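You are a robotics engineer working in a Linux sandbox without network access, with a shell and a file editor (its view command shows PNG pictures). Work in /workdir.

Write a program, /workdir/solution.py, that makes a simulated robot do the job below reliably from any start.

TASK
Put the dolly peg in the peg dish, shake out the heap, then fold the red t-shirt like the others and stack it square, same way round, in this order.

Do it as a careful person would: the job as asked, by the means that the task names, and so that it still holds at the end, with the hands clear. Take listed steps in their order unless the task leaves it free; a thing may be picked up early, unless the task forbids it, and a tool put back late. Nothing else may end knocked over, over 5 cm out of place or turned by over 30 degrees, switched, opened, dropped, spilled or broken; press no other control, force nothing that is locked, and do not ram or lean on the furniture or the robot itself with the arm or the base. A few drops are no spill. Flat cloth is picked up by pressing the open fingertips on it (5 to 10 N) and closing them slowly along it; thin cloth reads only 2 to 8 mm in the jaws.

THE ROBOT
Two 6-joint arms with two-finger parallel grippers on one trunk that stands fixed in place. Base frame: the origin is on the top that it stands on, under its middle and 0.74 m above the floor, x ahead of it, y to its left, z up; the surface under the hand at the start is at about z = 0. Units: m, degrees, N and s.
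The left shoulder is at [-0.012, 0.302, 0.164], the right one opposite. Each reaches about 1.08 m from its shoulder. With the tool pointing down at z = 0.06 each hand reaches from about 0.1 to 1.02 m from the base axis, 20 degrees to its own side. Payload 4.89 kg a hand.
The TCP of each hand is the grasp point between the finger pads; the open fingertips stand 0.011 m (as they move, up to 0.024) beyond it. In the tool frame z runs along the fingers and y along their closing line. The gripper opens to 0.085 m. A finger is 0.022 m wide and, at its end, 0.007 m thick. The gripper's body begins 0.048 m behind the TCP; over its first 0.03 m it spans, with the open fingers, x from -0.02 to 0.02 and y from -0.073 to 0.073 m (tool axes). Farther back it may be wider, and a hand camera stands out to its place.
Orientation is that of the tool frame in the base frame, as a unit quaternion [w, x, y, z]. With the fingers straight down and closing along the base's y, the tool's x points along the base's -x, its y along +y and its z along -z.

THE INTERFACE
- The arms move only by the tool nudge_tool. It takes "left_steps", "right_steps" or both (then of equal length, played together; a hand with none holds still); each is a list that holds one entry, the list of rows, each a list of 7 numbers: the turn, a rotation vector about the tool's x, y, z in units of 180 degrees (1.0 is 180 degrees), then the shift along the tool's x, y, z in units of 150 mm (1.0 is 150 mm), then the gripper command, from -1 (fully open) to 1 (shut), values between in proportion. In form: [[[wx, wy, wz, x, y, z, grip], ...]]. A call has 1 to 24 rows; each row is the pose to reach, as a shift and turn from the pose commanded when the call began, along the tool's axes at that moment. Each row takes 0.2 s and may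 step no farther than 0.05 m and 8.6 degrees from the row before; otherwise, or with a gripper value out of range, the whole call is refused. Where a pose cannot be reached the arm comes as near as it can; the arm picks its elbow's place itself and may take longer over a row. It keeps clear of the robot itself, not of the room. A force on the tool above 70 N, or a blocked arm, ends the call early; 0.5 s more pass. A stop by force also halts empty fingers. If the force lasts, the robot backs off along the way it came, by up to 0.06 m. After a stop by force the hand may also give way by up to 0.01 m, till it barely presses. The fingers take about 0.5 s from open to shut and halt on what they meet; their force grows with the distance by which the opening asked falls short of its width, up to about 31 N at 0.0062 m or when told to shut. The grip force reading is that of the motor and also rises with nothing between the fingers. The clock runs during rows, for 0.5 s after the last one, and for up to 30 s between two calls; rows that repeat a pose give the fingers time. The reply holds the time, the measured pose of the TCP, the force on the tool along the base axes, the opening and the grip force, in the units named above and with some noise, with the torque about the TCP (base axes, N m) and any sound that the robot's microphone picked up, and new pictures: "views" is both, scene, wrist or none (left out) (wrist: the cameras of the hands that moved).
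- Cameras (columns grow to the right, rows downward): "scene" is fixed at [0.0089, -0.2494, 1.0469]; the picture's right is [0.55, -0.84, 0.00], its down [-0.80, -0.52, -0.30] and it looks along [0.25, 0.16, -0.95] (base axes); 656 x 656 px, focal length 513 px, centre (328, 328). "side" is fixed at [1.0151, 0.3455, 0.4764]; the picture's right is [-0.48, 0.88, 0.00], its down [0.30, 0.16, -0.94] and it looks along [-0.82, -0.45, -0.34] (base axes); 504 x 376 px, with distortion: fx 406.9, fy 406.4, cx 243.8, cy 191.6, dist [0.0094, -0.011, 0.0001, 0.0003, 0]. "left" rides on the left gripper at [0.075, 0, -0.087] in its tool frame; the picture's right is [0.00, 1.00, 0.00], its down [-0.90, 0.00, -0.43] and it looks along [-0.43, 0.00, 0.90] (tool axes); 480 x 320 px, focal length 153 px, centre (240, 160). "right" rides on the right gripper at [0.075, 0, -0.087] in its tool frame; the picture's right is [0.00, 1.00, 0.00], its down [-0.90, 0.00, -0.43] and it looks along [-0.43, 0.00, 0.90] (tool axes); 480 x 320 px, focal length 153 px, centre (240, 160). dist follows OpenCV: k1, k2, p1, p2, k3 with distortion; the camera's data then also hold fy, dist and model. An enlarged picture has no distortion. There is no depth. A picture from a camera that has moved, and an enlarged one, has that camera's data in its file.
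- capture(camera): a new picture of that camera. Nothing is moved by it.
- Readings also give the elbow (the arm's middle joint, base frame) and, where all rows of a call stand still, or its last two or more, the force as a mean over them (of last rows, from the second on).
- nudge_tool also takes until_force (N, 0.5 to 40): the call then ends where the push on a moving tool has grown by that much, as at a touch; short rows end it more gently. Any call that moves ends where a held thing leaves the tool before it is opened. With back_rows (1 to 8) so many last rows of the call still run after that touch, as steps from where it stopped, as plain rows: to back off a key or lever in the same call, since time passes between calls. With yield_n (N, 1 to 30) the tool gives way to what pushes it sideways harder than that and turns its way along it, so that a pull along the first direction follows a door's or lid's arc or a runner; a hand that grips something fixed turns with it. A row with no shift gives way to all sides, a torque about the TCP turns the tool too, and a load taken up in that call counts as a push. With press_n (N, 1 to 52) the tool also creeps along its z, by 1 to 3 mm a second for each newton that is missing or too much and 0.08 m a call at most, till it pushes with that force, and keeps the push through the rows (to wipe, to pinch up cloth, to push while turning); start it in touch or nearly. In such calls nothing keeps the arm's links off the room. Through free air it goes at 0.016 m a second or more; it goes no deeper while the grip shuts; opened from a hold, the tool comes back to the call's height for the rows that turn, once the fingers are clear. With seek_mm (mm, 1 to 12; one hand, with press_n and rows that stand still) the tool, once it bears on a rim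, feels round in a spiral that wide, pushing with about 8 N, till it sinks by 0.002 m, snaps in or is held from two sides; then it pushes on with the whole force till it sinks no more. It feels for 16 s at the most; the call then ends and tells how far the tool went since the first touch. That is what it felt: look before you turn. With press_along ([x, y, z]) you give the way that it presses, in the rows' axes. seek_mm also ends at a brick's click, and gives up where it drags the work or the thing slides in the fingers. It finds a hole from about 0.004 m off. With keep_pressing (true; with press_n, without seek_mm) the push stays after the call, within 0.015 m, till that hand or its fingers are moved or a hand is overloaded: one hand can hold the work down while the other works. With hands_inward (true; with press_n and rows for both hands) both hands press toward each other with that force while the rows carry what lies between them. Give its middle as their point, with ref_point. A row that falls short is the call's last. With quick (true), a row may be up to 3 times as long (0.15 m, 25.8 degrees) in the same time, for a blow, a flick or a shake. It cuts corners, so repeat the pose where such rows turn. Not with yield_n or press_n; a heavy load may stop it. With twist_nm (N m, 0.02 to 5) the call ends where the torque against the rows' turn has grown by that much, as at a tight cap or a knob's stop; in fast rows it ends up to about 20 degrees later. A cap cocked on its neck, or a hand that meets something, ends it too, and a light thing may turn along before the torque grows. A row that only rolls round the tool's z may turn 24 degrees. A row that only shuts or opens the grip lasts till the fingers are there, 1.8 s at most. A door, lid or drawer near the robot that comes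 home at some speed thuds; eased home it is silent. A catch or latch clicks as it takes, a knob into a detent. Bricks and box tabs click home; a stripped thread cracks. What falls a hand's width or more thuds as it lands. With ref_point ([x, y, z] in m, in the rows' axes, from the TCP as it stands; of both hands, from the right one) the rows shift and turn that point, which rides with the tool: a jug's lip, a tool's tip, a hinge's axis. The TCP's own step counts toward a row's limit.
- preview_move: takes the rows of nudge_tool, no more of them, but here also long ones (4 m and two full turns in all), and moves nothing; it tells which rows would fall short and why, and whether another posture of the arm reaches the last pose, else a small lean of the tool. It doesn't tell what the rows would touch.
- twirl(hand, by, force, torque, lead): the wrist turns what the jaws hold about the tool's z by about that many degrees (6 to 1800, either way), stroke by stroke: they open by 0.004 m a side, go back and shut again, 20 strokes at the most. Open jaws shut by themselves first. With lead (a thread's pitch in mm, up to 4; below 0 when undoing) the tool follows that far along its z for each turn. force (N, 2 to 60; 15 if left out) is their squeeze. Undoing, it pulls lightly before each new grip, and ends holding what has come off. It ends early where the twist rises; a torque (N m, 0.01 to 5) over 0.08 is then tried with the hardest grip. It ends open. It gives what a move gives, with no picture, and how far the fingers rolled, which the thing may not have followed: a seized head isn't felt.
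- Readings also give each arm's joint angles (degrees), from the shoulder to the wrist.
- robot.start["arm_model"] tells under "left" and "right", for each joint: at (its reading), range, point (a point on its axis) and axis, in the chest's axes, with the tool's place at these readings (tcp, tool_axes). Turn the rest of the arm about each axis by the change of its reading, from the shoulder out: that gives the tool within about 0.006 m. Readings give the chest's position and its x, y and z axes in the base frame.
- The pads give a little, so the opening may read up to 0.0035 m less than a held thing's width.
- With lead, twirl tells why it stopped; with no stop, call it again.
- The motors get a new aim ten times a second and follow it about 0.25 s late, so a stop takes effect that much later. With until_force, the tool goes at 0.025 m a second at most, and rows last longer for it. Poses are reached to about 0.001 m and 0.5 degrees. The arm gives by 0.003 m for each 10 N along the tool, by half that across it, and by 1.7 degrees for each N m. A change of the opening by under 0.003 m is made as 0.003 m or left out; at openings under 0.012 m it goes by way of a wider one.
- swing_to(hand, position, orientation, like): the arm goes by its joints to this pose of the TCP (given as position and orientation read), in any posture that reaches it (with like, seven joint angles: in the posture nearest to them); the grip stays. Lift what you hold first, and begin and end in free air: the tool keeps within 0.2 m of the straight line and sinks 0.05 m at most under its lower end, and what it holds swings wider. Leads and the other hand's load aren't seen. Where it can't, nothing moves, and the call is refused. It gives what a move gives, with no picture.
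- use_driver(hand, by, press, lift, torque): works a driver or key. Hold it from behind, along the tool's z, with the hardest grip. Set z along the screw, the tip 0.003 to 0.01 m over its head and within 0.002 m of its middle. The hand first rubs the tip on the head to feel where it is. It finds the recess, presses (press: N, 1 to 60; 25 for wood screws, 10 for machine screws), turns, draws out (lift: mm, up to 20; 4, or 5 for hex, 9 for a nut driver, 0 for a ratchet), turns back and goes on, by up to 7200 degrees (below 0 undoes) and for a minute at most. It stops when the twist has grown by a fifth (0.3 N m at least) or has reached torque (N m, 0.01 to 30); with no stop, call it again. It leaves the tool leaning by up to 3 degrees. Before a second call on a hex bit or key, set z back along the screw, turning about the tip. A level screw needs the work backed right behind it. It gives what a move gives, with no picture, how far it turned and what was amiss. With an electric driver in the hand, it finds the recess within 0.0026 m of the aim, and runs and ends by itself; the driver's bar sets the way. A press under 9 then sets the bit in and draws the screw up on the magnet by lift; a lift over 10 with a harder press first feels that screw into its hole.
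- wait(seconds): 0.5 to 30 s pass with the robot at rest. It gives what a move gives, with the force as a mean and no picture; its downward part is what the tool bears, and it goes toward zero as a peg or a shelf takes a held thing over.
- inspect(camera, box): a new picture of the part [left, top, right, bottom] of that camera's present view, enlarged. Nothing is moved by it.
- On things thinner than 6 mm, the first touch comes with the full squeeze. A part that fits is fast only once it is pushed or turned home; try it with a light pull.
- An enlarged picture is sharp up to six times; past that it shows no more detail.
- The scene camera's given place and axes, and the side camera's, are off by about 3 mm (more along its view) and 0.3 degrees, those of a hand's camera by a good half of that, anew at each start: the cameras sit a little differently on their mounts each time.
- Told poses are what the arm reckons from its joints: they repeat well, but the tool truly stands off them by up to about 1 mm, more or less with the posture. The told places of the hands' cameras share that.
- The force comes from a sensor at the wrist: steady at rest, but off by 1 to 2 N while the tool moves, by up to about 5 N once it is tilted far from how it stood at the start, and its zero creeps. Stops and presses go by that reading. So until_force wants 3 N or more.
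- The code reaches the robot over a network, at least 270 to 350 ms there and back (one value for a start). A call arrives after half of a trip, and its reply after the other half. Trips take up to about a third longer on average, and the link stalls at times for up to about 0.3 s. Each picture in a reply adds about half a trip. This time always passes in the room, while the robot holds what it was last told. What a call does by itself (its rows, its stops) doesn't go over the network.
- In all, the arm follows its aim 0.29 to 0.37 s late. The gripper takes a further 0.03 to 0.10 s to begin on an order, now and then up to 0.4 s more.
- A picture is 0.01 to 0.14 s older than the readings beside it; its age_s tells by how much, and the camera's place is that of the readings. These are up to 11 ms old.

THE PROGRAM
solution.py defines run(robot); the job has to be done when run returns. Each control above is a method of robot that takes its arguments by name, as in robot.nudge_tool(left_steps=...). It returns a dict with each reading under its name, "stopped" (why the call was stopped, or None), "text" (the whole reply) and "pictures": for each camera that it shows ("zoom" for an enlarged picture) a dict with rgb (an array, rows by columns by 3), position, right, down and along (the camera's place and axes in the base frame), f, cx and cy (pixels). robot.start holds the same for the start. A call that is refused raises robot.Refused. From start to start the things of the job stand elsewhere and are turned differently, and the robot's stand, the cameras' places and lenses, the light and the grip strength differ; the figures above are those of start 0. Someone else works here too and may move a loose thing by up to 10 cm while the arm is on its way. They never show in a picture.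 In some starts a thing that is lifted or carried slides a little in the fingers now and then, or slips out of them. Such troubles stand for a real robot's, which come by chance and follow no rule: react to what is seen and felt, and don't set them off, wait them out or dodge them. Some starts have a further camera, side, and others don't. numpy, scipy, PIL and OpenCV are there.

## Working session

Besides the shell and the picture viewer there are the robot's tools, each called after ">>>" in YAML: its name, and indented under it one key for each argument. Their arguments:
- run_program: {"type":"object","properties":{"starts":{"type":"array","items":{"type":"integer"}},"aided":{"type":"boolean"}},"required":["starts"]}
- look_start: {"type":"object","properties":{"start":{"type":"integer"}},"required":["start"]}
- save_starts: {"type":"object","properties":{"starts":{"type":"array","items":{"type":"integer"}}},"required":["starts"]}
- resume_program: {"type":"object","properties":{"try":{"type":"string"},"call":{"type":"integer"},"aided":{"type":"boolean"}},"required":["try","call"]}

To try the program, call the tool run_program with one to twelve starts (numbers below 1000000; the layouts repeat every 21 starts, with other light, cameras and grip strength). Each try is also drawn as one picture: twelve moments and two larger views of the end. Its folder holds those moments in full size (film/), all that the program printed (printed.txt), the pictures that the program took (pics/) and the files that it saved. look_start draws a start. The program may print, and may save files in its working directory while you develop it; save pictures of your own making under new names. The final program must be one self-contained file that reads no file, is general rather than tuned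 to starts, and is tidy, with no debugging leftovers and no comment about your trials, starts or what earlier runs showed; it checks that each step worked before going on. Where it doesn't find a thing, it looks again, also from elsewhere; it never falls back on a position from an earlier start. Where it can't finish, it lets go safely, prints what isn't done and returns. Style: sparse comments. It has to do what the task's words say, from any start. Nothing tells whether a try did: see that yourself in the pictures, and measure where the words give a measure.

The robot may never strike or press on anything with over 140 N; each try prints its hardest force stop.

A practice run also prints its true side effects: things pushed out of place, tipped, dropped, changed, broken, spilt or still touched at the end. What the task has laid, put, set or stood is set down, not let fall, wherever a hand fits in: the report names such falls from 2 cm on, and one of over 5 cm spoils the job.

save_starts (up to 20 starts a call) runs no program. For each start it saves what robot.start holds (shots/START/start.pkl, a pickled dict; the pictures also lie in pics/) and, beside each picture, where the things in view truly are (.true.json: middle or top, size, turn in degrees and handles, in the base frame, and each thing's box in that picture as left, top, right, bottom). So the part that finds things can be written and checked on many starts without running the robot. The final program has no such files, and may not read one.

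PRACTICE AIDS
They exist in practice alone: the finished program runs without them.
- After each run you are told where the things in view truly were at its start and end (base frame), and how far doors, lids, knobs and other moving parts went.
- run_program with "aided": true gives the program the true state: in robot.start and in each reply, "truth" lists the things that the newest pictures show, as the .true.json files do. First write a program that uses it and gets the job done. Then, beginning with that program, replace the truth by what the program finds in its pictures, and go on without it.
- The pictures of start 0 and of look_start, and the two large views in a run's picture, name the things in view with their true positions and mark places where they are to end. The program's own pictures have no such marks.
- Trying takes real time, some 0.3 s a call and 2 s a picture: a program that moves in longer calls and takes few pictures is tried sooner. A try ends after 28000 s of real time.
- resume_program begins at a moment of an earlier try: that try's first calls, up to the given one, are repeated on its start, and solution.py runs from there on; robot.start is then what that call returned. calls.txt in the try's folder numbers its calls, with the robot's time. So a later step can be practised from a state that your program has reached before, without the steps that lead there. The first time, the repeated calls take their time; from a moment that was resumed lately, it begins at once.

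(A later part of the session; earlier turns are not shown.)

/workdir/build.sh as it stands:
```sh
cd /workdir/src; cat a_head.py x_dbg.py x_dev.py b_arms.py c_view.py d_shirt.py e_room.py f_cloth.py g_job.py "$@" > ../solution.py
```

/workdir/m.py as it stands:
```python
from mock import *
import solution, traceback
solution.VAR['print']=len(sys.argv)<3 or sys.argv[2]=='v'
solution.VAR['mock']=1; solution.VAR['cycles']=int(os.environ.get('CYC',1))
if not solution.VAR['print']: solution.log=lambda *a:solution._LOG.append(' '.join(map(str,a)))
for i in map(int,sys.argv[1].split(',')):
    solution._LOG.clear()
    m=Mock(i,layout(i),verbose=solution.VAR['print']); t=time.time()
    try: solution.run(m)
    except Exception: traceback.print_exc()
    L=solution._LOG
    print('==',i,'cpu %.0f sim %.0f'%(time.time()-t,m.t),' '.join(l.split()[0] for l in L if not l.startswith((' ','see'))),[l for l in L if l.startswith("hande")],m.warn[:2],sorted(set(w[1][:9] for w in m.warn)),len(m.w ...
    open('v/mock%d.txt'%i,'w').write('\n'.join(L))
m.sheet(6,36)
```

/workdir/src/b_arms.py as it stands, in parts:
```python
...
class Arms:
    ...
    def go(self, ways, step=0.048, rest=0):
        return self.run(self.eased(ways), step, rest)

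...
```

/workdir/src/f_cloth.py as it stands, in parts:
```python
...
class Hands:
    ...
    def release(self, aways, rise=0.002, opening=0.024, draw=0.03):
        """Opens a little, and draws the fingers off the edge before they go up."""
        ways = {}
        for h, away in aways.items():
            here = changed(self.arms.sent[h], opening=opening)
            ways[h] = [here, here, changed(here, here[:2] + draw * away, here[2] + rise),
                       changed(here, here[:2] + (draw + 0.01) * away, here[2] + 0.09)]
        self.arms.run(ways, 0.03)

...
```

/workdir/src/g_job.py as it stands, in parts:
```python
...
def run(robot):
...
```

```bash
cd /workdir && (CYC=2 python3 m.py 5 v | cut -c1-170 | grep -v "costs\|pinched" | tail -90 ) & cd /workdir && CYC=2 python3 m.py 0,1,10,15 q > v/o.txt; wait; cat /workdir/v/o.txt
```

```text
   grip hem [0.026 0.158]
fold 1 ['sleeve', 'hem'] 288
see 107 [  0.587   0.309 157.377   0.43    0.332] 0.111 
   over 1 [-0.    -0.002 -0.002 -0.003 -0.003]
   moved [[0.0, 0.001], [0.4, 0.002]]
   over -1 [0.059 0.097 0.111 0.122 0.12 ]
   grip sleeve [0.322 0.227]
   grip hem [0.022 0.159]
fold -1 ['sleeve', 'hem'] 12
see 124 [  0.611   0.369 158.041   0.432   0.205] 0.083 
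   over -1 [ 0.006  0.     0.001 -0.     0.   ]
strip [-0.003  0.201  0.001  0.43 ] [0.203 0.199 0.205 0.201 0.199 0.2   0.2   0.197 0.198 0.198 0.197 0.197 0.196 0.197 0.196]
halve [ 0.388  0.002  0.163 -0.012]
   MOCK 69 gap -0.001
   MOCK 69 gap -0.007
   MOCK 69 gap -0.013
   MOCK 69 gap -0.018
see 147 [  0.509   0.41  157.798   0.205   0.197] 0.038 
folded [0.507 0.411] 518 size [0.205 0.197] fill 0.95 jut 0.003 collar 0.100
   pile [0.393 0.046] 133 [0.23  0.19  0.989 0.1   0.005]
stack [0.459 0.431] 68 width 0.159 along 0.052
   laid {'left': [-47.0, -7.0, -7.0], 'right': [-47.0, 7.0, 7.0]}
see 174 [  0.391   0.048 132.98    0.219   0.191] 0.039 
folded [0.391 0.049] 133 size [0.219 0.191] fill 0.93 jut 0.001 collar 0.100
RESULT [ 0.004 -0.   ] 0 [-0.02  -0.009]
VARIANT {'sleeves': 1, 'lean': 20, 'sidelean': 0, 'out': 0.025, 'depth': 0.013}
see 176 [  0.391   0.048 133.031   0.266   0.23 ] 0.056 
   fit 0.47 flat 1.49 fault 0.137 [ 0.45  0.14 42.32 17.43  0.01]
trail left [0.394 0.045] [0.65 0.69] [0.58 0.16]
see 204 [  0.6     0.343 105.259   0.342   0.135] 0.029 
   fit 1.34 flat 3.76 fault 0.122 [  0.67   0.36 286.71  89.93  -0.  ]
trail left [0.613 0.478] [0.65 0.69] [0.58 0.16]
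see 230 [ 0.598  0.401 66.434  0.453  0.194] 0.047 
   fit 0.56 flat 1.96 fault 0.181 [ 0.54  0.42 88.1  89.96 -0.  ]
ends [736, 806, 10, 37]
lay [0.61 0.4 ] 83 0.441 -> [0.69 0.41] 352.5 1 82
   stretched 0.444
see 256 [ 0.539  0.418 82.55   0.513  0.297] 0.088 
   fit 0.02 flat 0.64 fault 0.108 [  0.63   0.4  214.99 137.27   0.05]
shoulder [145, 152, 92, 118]
lay [0.5  0.31] 125 0.249 -> [0.78 0.3 ] 337.5 1 68
see 279 [ 0.612  0.369 67.643  0.463  0.43 ] 0.141 
   fit 0.01 flat 0.01 fault 0.003 [  0.62   0.37 337.57  76.23   0.24]
   neckline 0.100
REACH [0.231 0.232] face 1 lays 0
   beyonds [0.025 0.025]
facing 1 [(255, -1), (383, 1), (386, -1), (814, 1)] 106
trail left [0.369 0.321] [0.61 0.19] [0.41 0.68]
see 306 [ 0.503  0.457 91.937  0.449  0.18 ] 0.048 
   fit 0.51 flat 1.92 fault 0.150 [  0.58   0.44 272.72  89.85  -0.  ]
ends [11, 38, 559, 551]
lay [0.5  0.46] 111 0.446 -> [0.69 0.41] 352.5 1 82
   stretched 0.448
see 334 [ 0.545  0.438 82.551  0.514  0.291] 0.086 
   fit 0.02 flat 0.66 fault 0.115 [  0.64   0.42 215.56 136.99   0.05]
shoulder [145, 152, 92, 119]
lay [0.51 0.32] 125 0.25 -> [0.78 0.3 ] 337.5 1 68
see 356 [ 0.612  0.369 67.66   0.463  0.43 ] 0.141 
   fit 0.01 flat 0.01 fault 0.003 [  0.62   0.37 337.61 226.64   0.25]
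   neckline 0.005
REACH [0.231 0.232] face -1 lays 1
   foldable 10 0.018 0.065
   grip sleeve [0.321 0.226]
see 370 [  0.598   0.336 156.977   0.432   0.388] 0.134 
   over 1 [0.058 0.057 0.057 0.055 0.055]
   grip sleeve [0.324 0.155]
   grip hem [0.024 0.158]
fold 1 ['sleeve', 'hem'] 287
see 383 [  0.587   0.31  157.469   0.429   0.332] 0.111 
   over 1 [-0.003 -0.002 -0.002 -0.001 -0.002]
   moved [[-0.0, 0.001], [0.4, 0.003]]
   grip sleeve [0.321 0.228]
see 397 [  0.601   0.343 157.94    0.43    0.257] 0.104 
   over -1 [0.059 0.057 0.057 0.055 0.055]
   grip sleeve [0.323 0.155]
   grip hem [0.024 0.158]
fold -1 ['sleeve', 'hem'] 3
see 413 [  0.612   0.369 157.868   0.431   0.201] 0.081 
   over -1 [-0.001  0.001  0.001  0.001  0.001]
strip [-0.001 -0.203  0.001  0.43 ] [0.196 0.196 0.194 0.194 0.195 0.195 0.195 0.196 0.194 0.196 0.198 0.199 0.195 0.196 0.194]
halve [0.39  0.002 0.162 0.405]
see 434 [  0.508   0.41  157.479   0.205   0.194] 0.038 
folded [0.507 0.411] 518 size [0.205 0.194] fill 0.95 jut 0.004 collar 0.100
   pile [0.393 0.046] 133 [0.23  0.19  0.989 0.1   0.005]
stack [0.459 0.432] 68 width 0.154 along 0.053
   laid {'left': [-47.0, -7.0, -7.0], 'right': [-47.0, 7.0, 7.0]}
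see 461 [  0.392   0.048 132.985   0.219   0.191] 0.039 
folded [0.391 0.049] 133 size [0.219 0.191] fill 0.93 jut 0.001 collar 0.100
RESULT [ 0.004 -0.   ] 0 [-0.021 -0.009]
== 5 cpu 30 sim 461 handedness VARIANT trail ends lay shoulder lay REACH fold fold strip halve folded stack folded RESULT VARIANT trail trail ends lay shoulder lay REACH 
== 0 cpu 31 sim 401 handedness VARIANT trail ends lay shoulder lay REACH fold fold strip halve folded stack folded RESULT VARIANT trail trail ends lay shoulder lay REACH fold fold strip halve folded stack folded RESULT ['handedness [51. 56. 61. 66. 36. 41. 82. 87.]'] [] [] 0
== 1 cpu 28 sim 413 handedness VARIANT trail ends lay shoulder lay REACH fold fold strip halve folded stack folded RESULT VARIANT trail trail ends lay shoulder lay REACH facing lay REACH fold fold strip halve folded stack folded RESULT ['handedness [376.  31. 346.   8. 222.  96. 219.  81.]'] [] [] 0
== 10 cpu 27 sim 432 handedness VARIANT trail ends lay shoulder lay REACH facing lay REACH fold fold strip halve folded stack folded RESULT VARIANT trail trail ends lay shoulder lay REACH fold fold strip halve folded stack folded RESULT ['handedness [215.  78.  91.  26.  84.  84.  73.  62.]'] [(82, 'gap -0.005'), (82, 'gap -0.001')] ['gap -0.00'] 2
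== 15 cpu 28 sim 423 handedness VARIANT trail ends lay shoulder lay REACH facing lay REACH fold fold strip halve folded stack folded RESULT VARIANT trail trail ends lay shoulder lay REACH fold fold strip halve folded stack folded RESULT ['handedness [395. 289.  70.  23. 101. 104.  39.  34.]'] [(78, 'gap -0.002')] ['gap -0.00'] 1
```

```bash
cd /workdir && python3 - <<'E'
s=open('src/f_cloth.py').read()
s=s.replace("""here[2] + 0.09)]
        self.arms.run(ways, 0.03)""","""here[2] + 0.09)]
        self.arms.go(ways, 0.03)""")
open('src/f_cloth.py','w').write(s)
E
sh build.sh; (python3 m.py 5,15,4 q > v/o.txt &  python3 m.py 10,20,7 q; wait; cat v/o.txt)
```

```text
== 10 cpu 25 sim 215 handedness VARIANT trail ends lay shoulder lay REACH facing lay REACH fold fold strip halve folded stack folded RESULT ['handedness [215.  78.  91.  26.  84.  84.  73.  62.]'] [] [] 0
== 20 cpu 22 sim 174 handedness VARIANT trail ends lay shoulder lay REACH fold fold strip halve folded stack folded RESULT ['handedness [ 35.  34.  12.  10. 195. 193.  16.  14.]'] [] [] 0
== 7 cpu 21 sim 177 handedness VARIANT trail ends lay shoulder lay REACH fold fold strip halve folded stack folded RESULT ['handedness [318.  46. 219.   8. 198.  79. 195.  61.]'] [] [] 0
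== 5 cpu 19 sim 174 handedness VARIANT trail ends lay shoulder lay REACH fold fold strip halve folded stack folded RESULT ['handedness [ 42.  41.  12.  10. 232. 231.  16.  15.]'] [] [] 0
== 15 cpu 23 sim 205 handedness VARIANT trail ends lay shoulder lay REACH facing lay REACH fold fold strip halve folded stack folded RESULT ['handedness [395. 289.  70.  23. 101. 104.  39.  34.]'] [] [] 0
== 4 cpu 24 sim 195 handedness VARIANT trail ends lay shoulder lay REACH facing lay REACH fold fold strip halve folded stack folded RESULT ['handedness [222.  97.  60.  18.  57.  58.  40.  33.]'] [] [] 0
```

>>> run_program:
  starts: [21,22,23,25,26,28,30,31,34,35,36,41]
  aided: true

```text
start 21: the program ran to its end; ended at 578 s after 185 calls; force stops 0; side effects: none; picture: runs/019_start21/film.png
truly, at the start (base frame, m): dolly peg middle [0.318, 0.229, 0.016], turned -53.0 degrees; peg dish top [0.31, 0.09, 0.012], turned -90.0 degrees; red t-shirt middle [0.305, -0.455, 0.032], its own corners (two of the hem, then the upper outer ends) [[0.289, -0.466, 0.021], [0.31, -0.468, 0.001], [0.316, -0.393, 0.001], [0.343, -0.555, 0.007]], the middle of its top edge [0.368, -0.45, 0.001], 20% lying open; peg dish middle [0.31, 0.09, 0.02], turned -90.0 degrees; peg board middle [0.31, 0.15, 0.004], turned -90.0 degrees
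truly, at the end (base frame, m): dolly peg middle [0.318, 0.229, 0.016], turned -53.0 degrees; peg dish top [0.31, 0.09, 0.012], turned -90.0 degrees; red t-shirt middle [0.428, -0.178, 0.004], its own corners (two of the hem, then the upper outer ends) [[0.486, 0.099, 0.004], [0.689, -0.137, 0.002], [0.516, -0.423, 0.004], [0.225, -0.077, 0.001]], the middle of its top edge [0.287, -0.315, 0.002], 96% lying open; peg dish middle [0.31, 0.09, 0.02], turned -90.0 degrees; peg board middle [0.31, 0.15, 0.004], turned -90.0 degrees; folded yellow t-shirt middle [0.115, 0.188, 0.039], turned -97.0 degrees; folded blue t-shirt middle [0.113, 0.174, 0.018], turned -99.0 degrees; linen board middle [0.113, 0.184, 0.004], turned -98.0 degrees
Not done: the shirt would not lie open

start 22: the program ran to its end; ended at 1275 s after 429 calls; force stops 0; side effects: none; picture: runs/019_start22/film.png
truly, at the start (base frame, m): dolly peg middle [0.31, -0.331, 0.016], turned -28.0 degrees; peg dish top [0.308, -0.205, 0.012], turned 62.0 degrees; red t-shirt middle [0.359, 0.355, 0.032], its own corners (two of the hem, then the upper outer ends) [[0.377, 0.361, 0.021], [0.358, 0.369, 0.001], [0.331, 0.298, 0.001], [0.349, 0.462, 0.007]], the middle of its top edge [0.297, 0.367, 0.001], 20% lying open; folded yellow t-shirt middle [0.555, -0.202, 0.039], turned 91.0 degrees; folded blue t-shirt middle [0.556, -0.194, 0.018], turned 89.0 degrees; linen board middle [0.556, -0.197, 0.004], turned 90.0 degrees; peg board middle [0.337, -0.208, 0.004], turned 81.0 degrees; peg dish middle [0.308, -0.205, 0.02], turned 62.0 degrees
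truly, at the end (base frame, m): dolly peg middle [0.31, -0.331, 0.016], turned -28.0 degrees; peg dish top [0.308, -0.205, 0.012], turned 62.0 degrees; red t-shirt middle [0.572, -0.203, 0.063], its own corners (two of the hem, then the upper outer ends) [[0.488, -0.238, 0.06], [0.488, -0.151, 0.06], [0.557, -0.147, 0.064], [0.578, -0.262, 0.064]], the middle of its top edge [0.459, -0.221, 0.051], 29% lying open; folded yellow t-shirt middle [0.555, -0.203, 0.039], turned 92.0 degrees; folded blue t-shirt middle [0.556, -0.194, 0.018], turned 89.0 degrees; linen board middle [0.556, -0.197, 0.004], turned 90.0 degrees

start 23: the program ran to its end; ended at 1197 s after 398 calls; force stops 0; side effects: none; picture: runs/019_start23/film.png
truly, at the start (base frame, m): dolly peg middle [0.101, -0.084, 0.016], turned -136.0 degrees; peg dish top [0.228, 0.051, 0.012], turned 42.0 degrees; red t-shirt middle [0.614, 0.416, 0.032], its own corners (two of the hem, then the upper outer ends) [[0.632, 0.41, 0.021], [0.622, 0.428, 0.001], [0.558, 0.387, 0.001], [0.67, 0.507, 0.007]], the middle of its top edge [0.572, 0.462, 0.001], 20% lying open; peg dish middle [0.228, 0.051, 0.02], turned 42.0 degrees; peg board middle [0.183, 0.011, 0.004], turned 42.0 degrees; folded yellow t-shirt middle [0.289, -0.19, 0.039], turned 45.0 degrees; folded blue t-shirt middle [0.297, -0.185, 0.018], turned 42.0 degrees; linen board middle [0.294, -0.188, 0.004], turned 44.0 degrees
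truly, at the end (base frame, m): dolly peg middle [0.101, -0.084, 0.016], turned -136.0 degrees; peg dish top [0.228, 0.051, 0.012], turned 42.0 degrees; red t-shirt middle [0.29, -0.203, 0.063], its own corners (two of the hem, then the upper outer ends) [[0.199, -0.17, 0.057], [0.253, -0.099, 0.059], [0.318, -0.155, 0.08], [0.251, -0.231, 0.074]], the middle of its top edge [0.206, -0.147, 0.057], 27% lying open; folded yellow t-shirt middle [0.289, -0.19, 0.039], turned 45.0 degrees; folded blue t-shirt middle [0.297, -0.184, 0.018], turned 42.0 degrees; linen board middle [0.294, -0.188, 0.004], turned 44.0 degrees

start 25: the program ran to its end; ended at 1448 s after 484 calls; force stops 0; side effects: none; picture: runs/019_start25/film.png
truly, at the start (base frame, m): dolly peg middle [0.022, -0.116, 0.014], turned 116.0 degrees; peg dish top [0.137, -0.07, 0.012], turned 48.0 degrees; red t-shirt middle [0.525, 0.367, 0.032], its own corners (two of the hem, then the upper outer ends) [[0.543, 0.36, 0.021], [0.534, 0.379, 0.001], [0.467, 0.342, 0.001], [0.587, 0.455, 0.007]], the middle of its top edge [0.486, 0.417, 0.001], 20% lying open
truly, at the end (base frame, m): dolly peg middle [0.022, -0.116, 0.014], turned 116.0 degrees; peg dish top [0.137, -0.07, 0.012], turned 48.0 degrees; red t-shirt middle [0.262, -0.24, 0.064], its own corners (two of the hem, then the upper outer ends) [[0.176, -0.206, 0.06], [0.21, -0.191, 0.058], [0.296, -0.184, 0.062], [0.245, -0.265, 0.081]], the middle of its top edge [0.16, -0.193, 0.053], 25% lying open; folded yellow t-shirt middle [0.252, -0.232, 0.039], turned 53.0 degrees; folded blue t-shirt middle [0.253, -0.228, 0.018], turned 50.0 degrees; linen board middle [0.256, -0.229, 0.004], turned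 52.0 degrees; peg dish middle [0.137, -0.07, 0.02], turned 48.0 degrees; peg board middle [0.097, -0.114, 0.004], turned 48.0 degrees

start 26: the program ran to its end; ended at 1498 s after 514 calls; force stops 0; side effects: none; picture: runs/019_start26/film.png
truly, at the start (base frame, m): dolly peg middle [0.135, 0.116, 0.008], turned -87.0 degrees; peg dish top [0.27, 0.274, 0.012], turned 113.0 degrees; red t-shirt middle [0.602, 0.602, 0.032], its own corners (two of the hem, then the upper outer ends) [[0.617, 0.588, 0.021], [0.614, 0.61, 0.001], [0.54, 0.597, 0.001], [0.69, 0.663, 0.007]], the middle of its top edge [0.582, 0.661, 0.001], 19% lying open; folded yellow t-shirt middle [0.393, 0.046, 0.039], turned 43.0 degrees; folded blue t-shirt middle [0.401, 0.052, 0.018], turned 41.0 degrees; linen board middle [0.397, 0.048, 0.004], turned 42.0 degrees; peg dish middle [0.27, 0.274, 0.02], turned 113.0 degrees; peg board middle [0.287, 0.252, 0.004], turned 39.0 degrees
truly, at the end (base frame, m): dolly peg middle [0.135, 0.116, 0.008], turned -87.0 degrees; peg dish top [0.27, 0.274, 0.012], turned 113.0 degrees; red t-shirt middle [0.4, 0.04, 0.062], its own corners (two of the hem, then the upper outer ends) [[0.304, 0.065, 0.059], [0.382, 0.156, 0.056], [0.379, 0.039, 0.072], [0.409, 0.051, 0.054]], the middle of its top edge [0.328, 0.126, 0.052], 30% lying open; folded yellow t-shirt middle [0.393, 0.046, 0.039], turned 43.0 degrees; folded blue t-shirt middle [0.401, 0.052, 0.018], turned 41.0 degrees; linen board middle [0.397, 0.049, 0.004], turned 42.0 degrees; peg board middle [0.287, 0.252, 0.004], turned 39.0 degrees

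start 28: the program ran to its end; ended at 1358 s after 467 calls; force stops 1, the hardest at 70 N; side effects: none; picture: runs/019_start28/film.png
truly, at the start (base frame, m): dolly peg middle [0.374, -0.268, 0.016], turned -108.0 degrees; peg dish top [0.339, -0.149, 0.011], turned -167.0 degrees; red t-shirt middle [0.418, 0.421, 0.032], its own corners (two of the hem, then the upper outer ends) [[0.436, 0.429, 0.021], [0.415, 0.435, 0.001], [0.396, 0.362, 0.001], [0.397, 0.526, 0.007]], the middle of its top edge [0.355, 0.427, 0.001], 20% lying open; folded yellow t-shirt middle [0.579, -0.178, 0.039], turned 86.0 degrees; folded blue t-shirt middle [0.581, -0.166, 0.018], turned 83.0 degrees; linen board middle [0.581, -0.173, 0.004], turned 84.0 degrees; peg board middle [0.384, -0.145, 0.004], turned 89.0 degrees; peg dish middle [0.338, -0.149, 0.019], turned -167.0 degrees
truly, at the end (base frame, m): dolly peg middle [0.365, -0.254, 0.016], turned -94.0 degrees; peg dish top [0.327, -0.133, 0.011], turned -162.0 degrees; red t-shirt middle [0.606, -0.197, 0.061], its own corners (two of the hem, then the upper outer ends) [[0.511, -0.226, 0.055], [0.52, -0.133, 0.059], [0.61, -0.231, 0.074], [0.588, -0.263, 0.058]], the middle of its top edge [0.493, -0.191, 0.051], 29% lying open; folded yellow t-shirt middle [0.579, -0.178, 0.039], turned 86.0 degrees; folded blue t-shirt middle [0.581, -0.166, 0.018], turned 83.0 degrees; linen board middle [0.581, -0.173, 0.004], turned 84.0 degrees

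start 30: the program ran to its end; ended at 1350 s after 463 calls; force stops 0; side effects: none; picture: runs/019_start30/film.png
truly, at the start (base frame, m): dolly peg middle [0.108, -0.081, 0.016], turned -31.0 degrees; peg dish top [0.188, -0.018, 0.012], turned 41.0 degrees; red t-shirt middle [0.603, 0.442, 0.032], its own corners (two of the hem, then the upper outer ends) [[0.622, 0.435, 0.021], [0.611, 0.454, 0.001], [0.547, 0.414, 0.001], [0.66, 0.533, 0.007]], the middle of its top edge [0.562, 0.489, 0.001], 19% lying open; folded yellow t-shirt middle [0.285, -0.189, 0.039], turned 44.0 degrees; peg dish middle [0.188, -0.018, 0.02], turned 41.0 degrees; folded blue t-shirt middle [0.293, -0.183, 0.018], turned 42.0 degrees; linen board middle [0.29, -0.187, 0.004], turned 43.0 degrees; peg board middle [0.143, -0.057, 0.004], turned 41.0 degrees
truly, at the end (base frame, m): dolly peg middle [0.108, -0.081, 0.016], turned -31.0 degrees; peg dish top [0.188, -0.018, 0.012], turned 41.0 degrees; red t-shirt middle [0.298, -0.206, 0.064], its own corners (two of the hem, then the upper outer ends) [[0.221, -0.162, 0.059], [0.277, -0.127, 0.06], [0.298, -0.219, 0.054], [0.225, -0.263, 0.053]], the middle of its top edge [0.218, -0.127, 0.051], 26% lying open; folded yellow t-shirt middle [0.288, -0.197, 0.039], turned 36.0 degrees; folded blue t-shirt middle [0.291, -0.192, 0.018], turned 35.0 degrees; linen board middle [0.282, -0.2, 0.004], turned 37.0 degrees

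start 31: the program ran to its end; ended at 1216 s after 402 calls; force stops 0; side effects: none; picture: runs/019_start31/film.png
truly, at the start (base frame, m): dolly peg middle [0.06, -0.108, 0.016], turned 134.0 degrees; peg dish top [0.147, -0.056, 0.012], turned 45.0 degrees; red t-shirt middle [0.458, 0.348, 0.032], its own corners (two of the hem, then the upper outer ends) [[0.477, 0.347, 0.021], [0.462, 0.361, 0.001], [0.412, 0.304, 0.001], [0.487, 0.451, 0.007]], the middle of its top edge [0.405, 0.381, 0.001], 19% lying open; peg dish middle [0.147, -0.056, 0.02], turned 45.0 degrees; folded yellow t-shirt middle [0.213, -0.261, 0.039], turned 54.0 degrees; folded blue t-shirt middle [0.213, -0.257, 0.018], turned 52.0 degrees; linen board middle [0.217, -0.257, 0.004], turned 53.0 degrees
truly, at the end (base frame, m): dolly peg middle [0.06, -0.108, 0.016], turned 134.0 degrees; peg dish top [0.147, -0.056, 0.012], turned 45.0 degrees; red t-shirt middle [0.223, -0.268, 0.064], its own corners (two of the hem, then the upper outer ends) [[0.146, -0.235, 0.057], [0.154, -0.206, 0.058], [0.24, -0.214, 0.078], [0.185, -0.295, 0.079]], the middle of its top edge [0.125, -0.217, 0.051], 26% lying open; folded yellow t-shirt middle [0.216, -0.255, 0.039], turned 53.0 degrees; folded blue t-shirt middle [0.216, -0.252, 0.018], turned 50.0 degrees; linen board middle [0.217, -0.257, 0.004], turned 53.0 degrees; peg dish middle [0.147, -0.056, 0.02], turned 45.0 degrees; peg board middle [0.105, -0.099, 0.004], turned 45.0 degrees

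start 34: the program ran to its end; ended at 1390 s after 445 calls; force stops 0; side effects: none; picture: runs/019_start34/film.png
truly, at the start (base frame, m): dolly peg middle [0.347, -0.323, 0.016], turned 24.0 degrees; peg dish top [0.372, -0.159, 0.012], turned 88.0 degrees; red t-shirt middle [0.418, 0.38, 0.032], its own corners (two of the hem, then the upper outer ends) [[0.435, 0.389, 0.021], [0.415, 0.394, 0.001], [0.4, 0.32, 0.001], [0.392, 0.484, 0.007]], the middle of its top edge [0.355, 0.383, 0.001], 19% lying open; folded yellow t-shirt middle [0.586, -0.231, 0.039], turned 86.0 degrees; folded blue t-shirt middle [0.588, -0.219, 0.018], turned 84.0 degrees; linen board middle [0.588, -0.226, 0.004], turned 85.0 degrees; peg dish middle [0.372, -0.159, 0.02], turned 88.0 degrees; peg board middle [0.37, -0.219, 0.004], turned 88.0 degrees
truly, at the end (base frame, m): dolly peg middle [0.347, -0.323, 0.016], turned 24.0 degrees; peg dish top [0.372, -0.159, 0.012], turned 88.0 degrees; red t-shirt middle [0.594, -0.234, 0.063], its own corners (two of the hem, then the upper outer ends) [[0.511, -0.268, 0.059], [0.506, -0.221, 0.064], [0.576, -0.28, 0.071], [0.576, -0.265, 0.057]], the middle of its top edge [0.485, -0.231, 0.051], 27% lying open; folded yellow t-shirt middle [0.586, -0.231, 0.039], turned 86.0 degrees; folded blue t-shirt middle [0.588, -0.219, 0.018], turned 84.0 degrees; linen board middle [0.588, -0.226, 0.004], turned 85.0 degrees

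start 35: the program ran to its end; ended at 1522 s after 502 calls; force stops 0; side effects: none; picture: runs/019_start35/film.png
truly, at the start (base frame, m): dolly peg middle [0.002, -0.178, 0.016], turned -113.0 degrees; peg dish top [0.134, -0.057, 0.012], turned 45.0 degrees; red t-shirt middle [0.491, 0.27, 0.032], its own corners (two of the hem, then the upper outer ends) [[0.507, 0.258, 0.021], [0.502, 0.279, 0.001], [0.429, 0.26, 0.001], [0.573, 0.34, 0.007]], the middle of its top edge [0.466, 0.327, 0.001], 20% lying open; folded yellow t-shirt middle [0.248, -0.225, 0.039], turned 52.0 degrees; folded blue t-shirt middle [0.249, -0.221, 0.018], turned 49.0 degrees; linen board middle [0.252, -0.222, 0.004], turned 50.0 degrees; peg dish middle [0.134, -0.057, 0.02], turned 45.0 degrees
truly, at the end (base frame, m): dolly peg middle [0.002, -0.178, 0.016], turned -113.0 degrees; peg dish top [0.134, -0.057, 0.012], turned 45.0 degrees; red t-shirt middle [0.255, -0.228, 0.064], its own corners (two of the hem, then the upper outer ends) [[0.152, -0.203, 0.059], [0.194, -0.16, 0.059], [0.264, -0.189, 0.078], [0.248, -0.27, 0.069]], the middle of its top edge [0.166, -0.167, 0.054], 27% lying open; folded yellow t-shirt middle [0.247, -0.225, 0.039], turned 52.0 degrees; folded blue t-shirt middle [0.249, -0.221, 0.018], turned 49.0 degrees; linen board middle [0.252, -0.222, 0.004], turned 50.0 degrees

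start 36: the program ran to its end; ended at 1303 s after 419 calls; force stops 0; side effects: none; picture: runs/019_start36/film.png
truly, at the start (base frame, m): dolly peg middle [0.007, -0.122, 0.014], turned 150.0 degrees; peg dish top [0.121, -0.075, 0.012], turned 47.0 degrees; red t-shirt middle [0.547, 0.282, 0.032], its own corners (two of the hem, then the upper outer ends) [[0.565, 0.275, 0.021], [0.555, 0.293, 0.001], [0.49, 0.255, 0.001], [0.607, 0.371, 0.007]], the middle of its top edge [0.507, 0.33, 0.001], 20% lying open
truly, at the end (base frame, m): dolly peg middle [0.007, -0.122, 0.014], turned 150.0 degrees; red t-shirt middle [0.229, -0.26, 0.064], its own corners (two of the hem, then the upper outer ends) [[0.151, -0.216, 0.059], [0.207, -0.175, 0.058], [0.253, -0.243, 0.061], [0.186, -0.298, 0.063]], the middle of its top edge [0.149, -0.186, 0.051], 28% lying open; folded yellow t-shirt middle [0.228, -0.244, 0.039], turned 42.0 degrees; folded blue t-shirt middle [0.238, -0.238, 0.018], turned 39.0 degrees; linen board middle [0.232, -0.244, 0.004], turned 41.0 degrees; peg dish middle [0.121, -0.075, 0.02], turned 47.0 degrees; peg board middle [0.08, -0.119, 0.004], turned 47.0 degrees

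start 41: the program ran to its end; ended at 578 s after 188 calls; force stops 0; side effects: none; picture: runs/019_start41/film.png
truly, at the start (base frame, m): dolly peg middle [0.209, 0.118, 0.016], turned 67.0 degrees; peg dish top [0.341, 0.226, 0.012], turned 49.0 degrees; red t-shirt middle [0.682, 0.63, 0.032], its own corners (two of the hem, then the upper outer ends) [[0.698, 0.619, 0.021], [0.693, 0.639, 0.001], [0.621, 0.615, 0.001], [0.759, 0.704, 0.007]], the middle of its top edge [0.653, 0.685, 0.001], 20% lying open; folded yellow t-shirt middle [0.483, 0.091, 0.039], turned 48.0 degrees; folded blue t-shirt middle [0.487, 0.097, 0.018], turned 46.0 degrees; linen board middle [0.488, 0.094, 0.004], turned 47.0 degrees; peg dish middle [0.341, 0.226, 0.02], turned 49.0 degrees; peg board middle [0.302, 0.181, 0.004], turned 49.0 degrees
truly, at the end (base frame, m): dolly peg middle [0.209, 0.118, 0.016], turned 67.0 degrees; peg dish top [0.341, 0.226, 0.012], turned 49.0 degrees; red t-shirt middle [0.687, 0.324, 0.021], its own corners (two of the hem, then the upper outer ends) [[0.598, 0.479, 0.002], [0.7, 0.434, 0.002], [0.695, 0.314, 0.063], [0.671, 0.344, 0.038]], the middle of its top edge [0.705, 0.298, 0.058], 27% lying open; folded yellow t-shirt middle [0.484, 0.088, 0.039], turned 48.0 degrees; folded blue t-shirt middle [0.486, 0.096, 0.018], turned 46.0 degrees; linen board middle [0.488, 0.094, 0.004], turned 47.0 degrees; peg dish middle [0.341, 0.226, 0.02], turned 49.0 degrees; peg board middle [0.302, 0.181, 0.004], turned 49.0 degrees
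Not done: the shirt would not lie open
```

```bash
cd /workdir && for s in 22 23 25 26 28 30 31 34 35 36; do echo "== $s"; grep -E "VARIANT|^folded|RESULT|DROPPED|STOP" runs/019_start$s/log.txt | cut -c1-150 | sed "s/'//g"; done
```

```text
== 22
VARIANT {sleeves: 0, lean: 50, sidelean: 0, out: 0.04, depth: 0.013}
folded [0.487 0.354] 429 size [0.205 0.187] fill 0.93 jut 0.005 collar 0.056
folded [ 0.54  -0.218] 182 size [0.216 0.216] fill 0.80 jut 0.009 collar 0.067
RESULT [0.016 0.014] 1 [-0.012  0.026]
VARIANT {sleeves: 1, lean: 50, sidelean: 0, out: 0.025, depth: 0.007}
   DROPPED [0.0, 0.04]
   DROPPED [0.0, 0.0019]
folded [0.329 0.164] 218 size [0.204 0.192] fill 0.88 jut 0.007 collar 0.070
folded [ 0.552 -0.202] 187 size [0.196 0.202] fill 0.89 jut 0.004 collar 0.067
RESULT [ 0.008 -0.003] 6 [-0.032  0.012]
VARIANT {sleeves: 0, lean: 20, sidelean: 0, out: 0.025, depth: 0.007}
   DROPPED [0.0, 0.0016]
folded [0.325 0.132] 221 size [0.225 0.191] fill 0.88 jut 0.009 collar 0.079
folded [ 0.558 -0.205] 186 size [0.225 0.193] fill 0.92 jut 0.002 collar 0.072
RESULT [-0.003  0.002] 4 [-0.004  0.003]
== 23
VARIANT {sleeves: 1, lean: 20, sidelean: 30, out: 0.025, depth: 0.007}
folded [0.494 0.085] 246 size [0.212 0.172] fill 0.91 jut 0.006 collar 0.058
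folded [ 0.29 -0.2 ] 136 size [0.219 0.176] fill 0.88 jut 0.007 collar 0.068
RESULT [-0.004  0.004] 1 [-0.007 -0.013]
VARIANT {sleeves: 0, lean: 20, sidelean: 0, out: 0.04, depth: 0.013}
folded [0.515 0.093] 245 size [0.226 0.167] fill 0.88 jut 0.002 collar 0.076
folded [ 0.287 -0.217] 132 size [0.215 0.173] fill 0.92 jut 0.001 collar 0.065
RESULT [-0.014  0.019] -3 [-0.013 -0.016]
VARIANT {sleeves: 1, lean: 20, sidelean: 30, out: 0.04, depth: 0.007}
   DROPPED [0.0027, 0.0]
   DROPPED [0.0032, 0.0]
folded [0.499 0.248] 506 size [0.207 0.184] fill 0.92 jut 0.003 collar 0.055
folded [ 0.287 -0.198] 138 size [0.216 0.195] fill 0.88 jut 0.007 collar 0.079
RESULT [-0.     0.005] 3 [-0.011  0.007]
== 25
VARIANT {sleeves: 1, lean: 35, sidelean: 0, out: 0.04, depth: 0.013}
folded [0.419 0.091] 227 size [0.216 0.183] fill 0.89 jut 0.006 collar 0.064
folded [ 0.247 -0.234] 147 size [0.222 0.194] fill 0.89 jut 0.003 collar 0.076
RESULT [0.005 0.003] 4 [-0.004  0.005]
VARIANT {sleeves: 0, lean: 20, sidelean: 0, out: 0.04, depth: 0.013}
folded [0.418 0.125] 226 size [0.204 0.18 ] fill 0.90 jut 0.007 collar 0.076
folded [ 0.245 -0.236] 148 size [0.211 0.183] fill 0.88 jut 0.005 collar 0.040
RESULT [0.004 0.004] 5 [-0.016 -0.005]
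VARIANT {sleeves: 1, lean: 20, sidelean: 0, out: 0.04, depth: 0.013}
   STOP stopped in row 4 (right hand): the held thing left the tool; the commanded pose is now the measured one [] {left: ([0.24, 0.09, 0.47, -32.55
   DROPPED [0.0033, 0.0]
   DROPPED [0.0035, 0.0]
folded [0.406 0.113] 225 size [0.217 0.171] fill 0.89 jut 0.004 collar 0.048
folded [ 0.249 -0.233] 144 size [0.22  0.178] fill 0.90 jut 0.004 collar 0.071
RESULT [0.002 0.001] 1 [-0.006 -0.01 ]
== 26
VARIANT {sleeves: 0, lean: 50, sidelean: 0, out: 0.04, depth: 0.013}
   STOP None [right hand out of reach, approached as far as the arm can: row 16 (row 16: the arm would meet the other arm; short by 0.006 m and 1.0 d
   STOP None [right hand out of reach, approached as far as the arm can: row 1 (row 1: the arm would meet the other arm; short by 0.006 m and 1.0 deg
folded [0.532 0.483] 515 size [0.218 0.195] fill 0.88 jut 0.006 collar 0.044
folded [0.388 0.045] 132 size [0.219 0.198] fill 0.87 jut 0.008 collar 0.070
RESULT [0.003 0.003] -2 [-0.01   0.009]
VARIANT {sleeves: 1, lean: 35, sidelean: 0, out: 0.025, depth: 0.007}
folded [0.552 0.483] 521 size [0.212 0.192] fill 0.92 jut 0.002 collar 0.068
folded [0.387 0.05 ] 132 size [0.216 0.198] fill 0.88 jut 0.008 collar 0.072
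RESULT [0.008 0.001] -1 [-0.012  0.008]
VARIANT {sleeves: 0, lean: 50, sidelean: 30, out: 0.025, depth: 0.007}
   STOP None [right hand out of reach, approached as far as the arm can: row 1 (row 1: the arm would meet the other arm; short by 0.003 m and 2.0 deg
folded [0.545 0.489] 514 size [0.216 0.197] fill 0.92 jut 0.002 collar 0.060
folded [0.391 0.048] 134 size [0.216 0.205] fill 0.92 jut 0.003 collar 0.062
RESULT [ 0.002 -0.001] 1 [-0.012  0.016]
== 28
VARIANT {sleeves: 0, lean: 35, sidelean: 30, out: 0.025, depth: 0.007}
   DROPPED [0.0, 0.0024]
folded [0.298 0.16 ] 221 size [0.227 0.206] fill 0.88 jut 0.003 collar 0.061
   STOP stopped in row 10 (left hand): the held thing left the tool; the commanded pose is now the measured one [] {left: ([0.19, 0.18, 0.0, 40.66, 
folded [ 0.599 -0.184] 177 size [0.246 0.288] fill 0.69 jut 0.025 collar 0.063
RESULT [-0.018  0.002] 1 [0.016 0.097]
VARIANT {sleeves: 1, lean: 50, sidelean: 30, out: 0.04, depth: 0.013}
   DROPPED [0.04, 0.0]
   DROPPED [0.04, 0.0]
folded [0.434 0.29 ] 518 size [0.22  0.187] fill 0.87 jut 0.007 collar 0.025
folded [ 0.582 -0.186] 179 size [0.225 0.194] fill 0.89 jut 0.006 collar 0.080
RESULT [-0.001  0.005] 3 [-0.006  0.002]
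VARIANT {sleeves: 0, lean: 20, sidelean: 0, out: 0.04, depth: 0.013}
   STOP stopped in row 2 (right hand): the force on the tool passed its limit at 70 N (the readings are from after the stop); the commanded pose is no
   DROPPED [0.0348, 0.0348]
folded [0.307 0.169] 219 size [0.224 0.197] fill 0.90 jut 0.003 collar 0.067
folded [ 0.593 -0.189] 175 size [0.226 0.197] fill 0.89 jut 0.003 collar 0.080
RESULT [-0.013  0.008] -1 [-0.004  0.006]
== 30
VARIANT {sleeves: 0, lean: 20, sidelean: 0, out: 0.04, depth: 0.013}
folded [0.449 0.101] 231 size [0.215 0.182] fill 0.91 jut 0.005 collar 0.064
folded [ 0.287 -0.192] 135 size [0.214 0.185] fill 0.90 jut 0.004 collar 0.061
RESULT [-0.001 -0.   ] 1 [-0.015 -0.006]
VARIANT {sleeves: 1, lean: 35, sidelean: 0, out: 0.04, depth: 0.007}
   STOP stopped in row 4 (right hand): the held thing left the tool; the commanded pose is now the measured one [] {left: ([0.53, -0.01, 0.47, 21.26
   DROPPED [0.0025, 0.0]
folded [0.44  0.123] 219 size [0.224 0.198] fill 0.81 jut 0.009 collar 0.046
folded [ 0.285 -0.2  ] 134 size [0.237 0.235] fill 0.78 jut 0.016 collar 0.060
RESULT [-0.005  0.006] 0 [0.008 0.045]
VARIANT {sleeves: 0, lean: 20, sidelean: 30, out: 0.025, depth: 0.007}
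   DROPPED [0.0, 0.04]
   DROPPED [0.0, 0.04]
   DROPPED [0.0, 0.04]
   DROPPED [0.0, 0.04]
   DROPPED [0.0, 0.04]
folded [0.419 0.132] 221 size [0.226 0.185] fill 0.83 jut 0.015 collar 0.058
folded [ 0.291 -0.19 ] 130 size [0.228 0.189] fill 0.83 jut 0.011 collar 0.078
RESULT [ 0.003 -0.006] 4 [-0.002 -0.003]
== 31
VARIANT {sleeves: 1, lean: 35, sidelean: 30, out: 0.025, depth: 0.013}
folded [0.415 0.118] 224 size [0.203 0.176] fill 0.88 jut 0.005 collar 0.055
folded [ 0.205 -0.261] 147 size [0.214 0.178] fill 0.91 jut 0.005 collar 0.066
RESULT [0.007 0.003] 2 [-0.011 -0.009]
VARIANT {sleeves: 0, lean: 35, sidelean: 30, out: 0.025, depth: 0.013}
folded [0.422 0.091] 229 size [0.216 0.171] fill 0.89 jut 0.002 collar 0.063
folded [ 0.212 -0.265] 152 size [0.212 0.182] fill 0.87 jut 0.006 collar 0.071
RESULT [-0.001  0.003] 7 [-0.015 -0.006]
VARIANT {sleeves: 1, lean: 35, sidelean: 30, out: 0.04, depth: 0.013}
folded [0.41  0.117] 222 size [0.215 0.176] fill 0.91 jut 0.006 collar 0.072
folded [ 0.213 -0.26 ] 148 size [0.219 0.182] fill 0.89 jut 0.006 collar 0.065
RESULT [0.001 0.003] 4 [-0.007 -0.008]
== 34
VARIANT {sleeves: 0, lean: 20, sidelean: 0, out: 0.025, depth: 0.007}
   DROPPED [0.0004, 0.0032]
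folded [0.372 0.17 ] 224 size [0.21  0.187] fill 0.91 jut 0.002 collar 0.065
folded [ 0.58  -0.232] 182 size [0.208 0.192] fill 0.89 jut 0.006 collar 0.073
RESULT [0.006 0.001] 6 [-0.02   0.002]
VARIANT {sleeves: 1, lean: 20, sidelean: 0, out: 0.025, depth: 0.007}
folded [0.392 0.139] 228 size [0.22  0.178] fill 0.90 jut 0.005 collar 0.067
folded [ 0.592 -0.235] 171 size [0.234 0.206] fill 0.85 jut 0.003 collar 0.067
RESULT [-0.005  0.004] -5 [0.006 0.017]
VARIANT {sleeves: 0, lean: 20, sidelean: 0, out: 0.025, depth: 0.007}
   STOP stopped in row 21 (right hand): the held thing left the tool; the commanded pose is now the measured one [] {left: ([0.43, 0.36, 0.47, -7.19
   DROPPED [0.0029, 0.0]
folded [0.385 0.15 ] 225 size [0.218 0.185] fill 0.91 jut 0.003 collar 0.069
folded [ 0.583 -0.23 ] 179 size [0.218 0.19 ] fill 0.90 jut 0.004 collar 0.068
RESULT [ 0.004 -0.   ] 2 [-0.01   0.001]
== 35
VARIANT {sleeves: 1, lean: 20, sidelean: 0, out: 0.04, depth: 0.013}
folded [0.417 0.115] 223 size [0.224 0.19 ] fill 0.91 jut 0.005 collar 0.065
folded [ 0.247 -0.232] 145 size [0.226 0.205] fill 0.89 jut 0.005 collar 0.057
RESULT [0.002 0.004] 3 [0.001 0.018]
VARIANT {sleeves: 0, lean: 50, sidelean: 30, out: 0.025, depth: 0.007}
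   STOP stopped in row 4 (right hand): the held thing left the tool; the commanded pose is now the measured one [] {left: ([0.24, 0.09, 0.47, -31.96
   DROPPED [0.0024, 0.0]
folded [0.42  0.099] 227 size [0.212 0.178] fill 0.94 jut 0.001 collar 0.063
folded [ 0.249 -0.234] 145 size [0.219 0.193] fill 0.89 jut 0.008 collar 0.073
RESULT [-0.002  0.003] 4 [-0.007  0.006]
VARIANT {sleeves: 1, lean: 20, sidelean: 0, out: 0.04, depth: 0.013}
folded [0.424 0.097] 223 size [0.216 0.183] fill 0.90 jut 0.005 collar 0.062
folded [ 0.245 -0.229] 148 size [0.214 0.19 ] fill 0.91 jut 0.002 collar 0.076
RESULT [0.    0.005] 6 [-0.012  0.002]
== 36
VARIANT {sleeves: 0, lean: 35, sidelean: 0, out: 0.025, depth: 0.013}
folded [0.42  0.098] 229 size [0.21  0.187] fill 0.89 jut 0.005 collar 0.054
folded [ 0.221 -0.242] 137 size [0.219 0.192] fill 0.86 jut 0.006 collar 0.026
RESULT [ 0.009 -0.001] 4 [-0.009  0.004]
VARIANT {sleeves: 1, lean: 35, sidelean: 30, out: 0.04, depth: 0.013}
folded [0.627 0.218] 394 size [0.216 0.187] fill 0.91 jut 0.004 collar 0.056
folded [ 0.218 -0.258] 131 size [0.212 0.195] fill 0.91 jut 0.003 collar 0.054
RESULT [-0.002  0.013] -2 [-0.017  0.005]
VARIANT {sleeves: 0, lean: 50, sidelean: 30, out: 0.025, depth: 0.007}
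folded [0.422 0.079] 238 size [0.215 0.199] fill 0.89 jut 0.006 collar 0.055
folded [ 0.221 -0.244] 136 size [0.217 0.202] fill 0.89 jut 0.003 collar 0.068
RESULT [0.006 0.002] 3 [-0.012  0.012]
```

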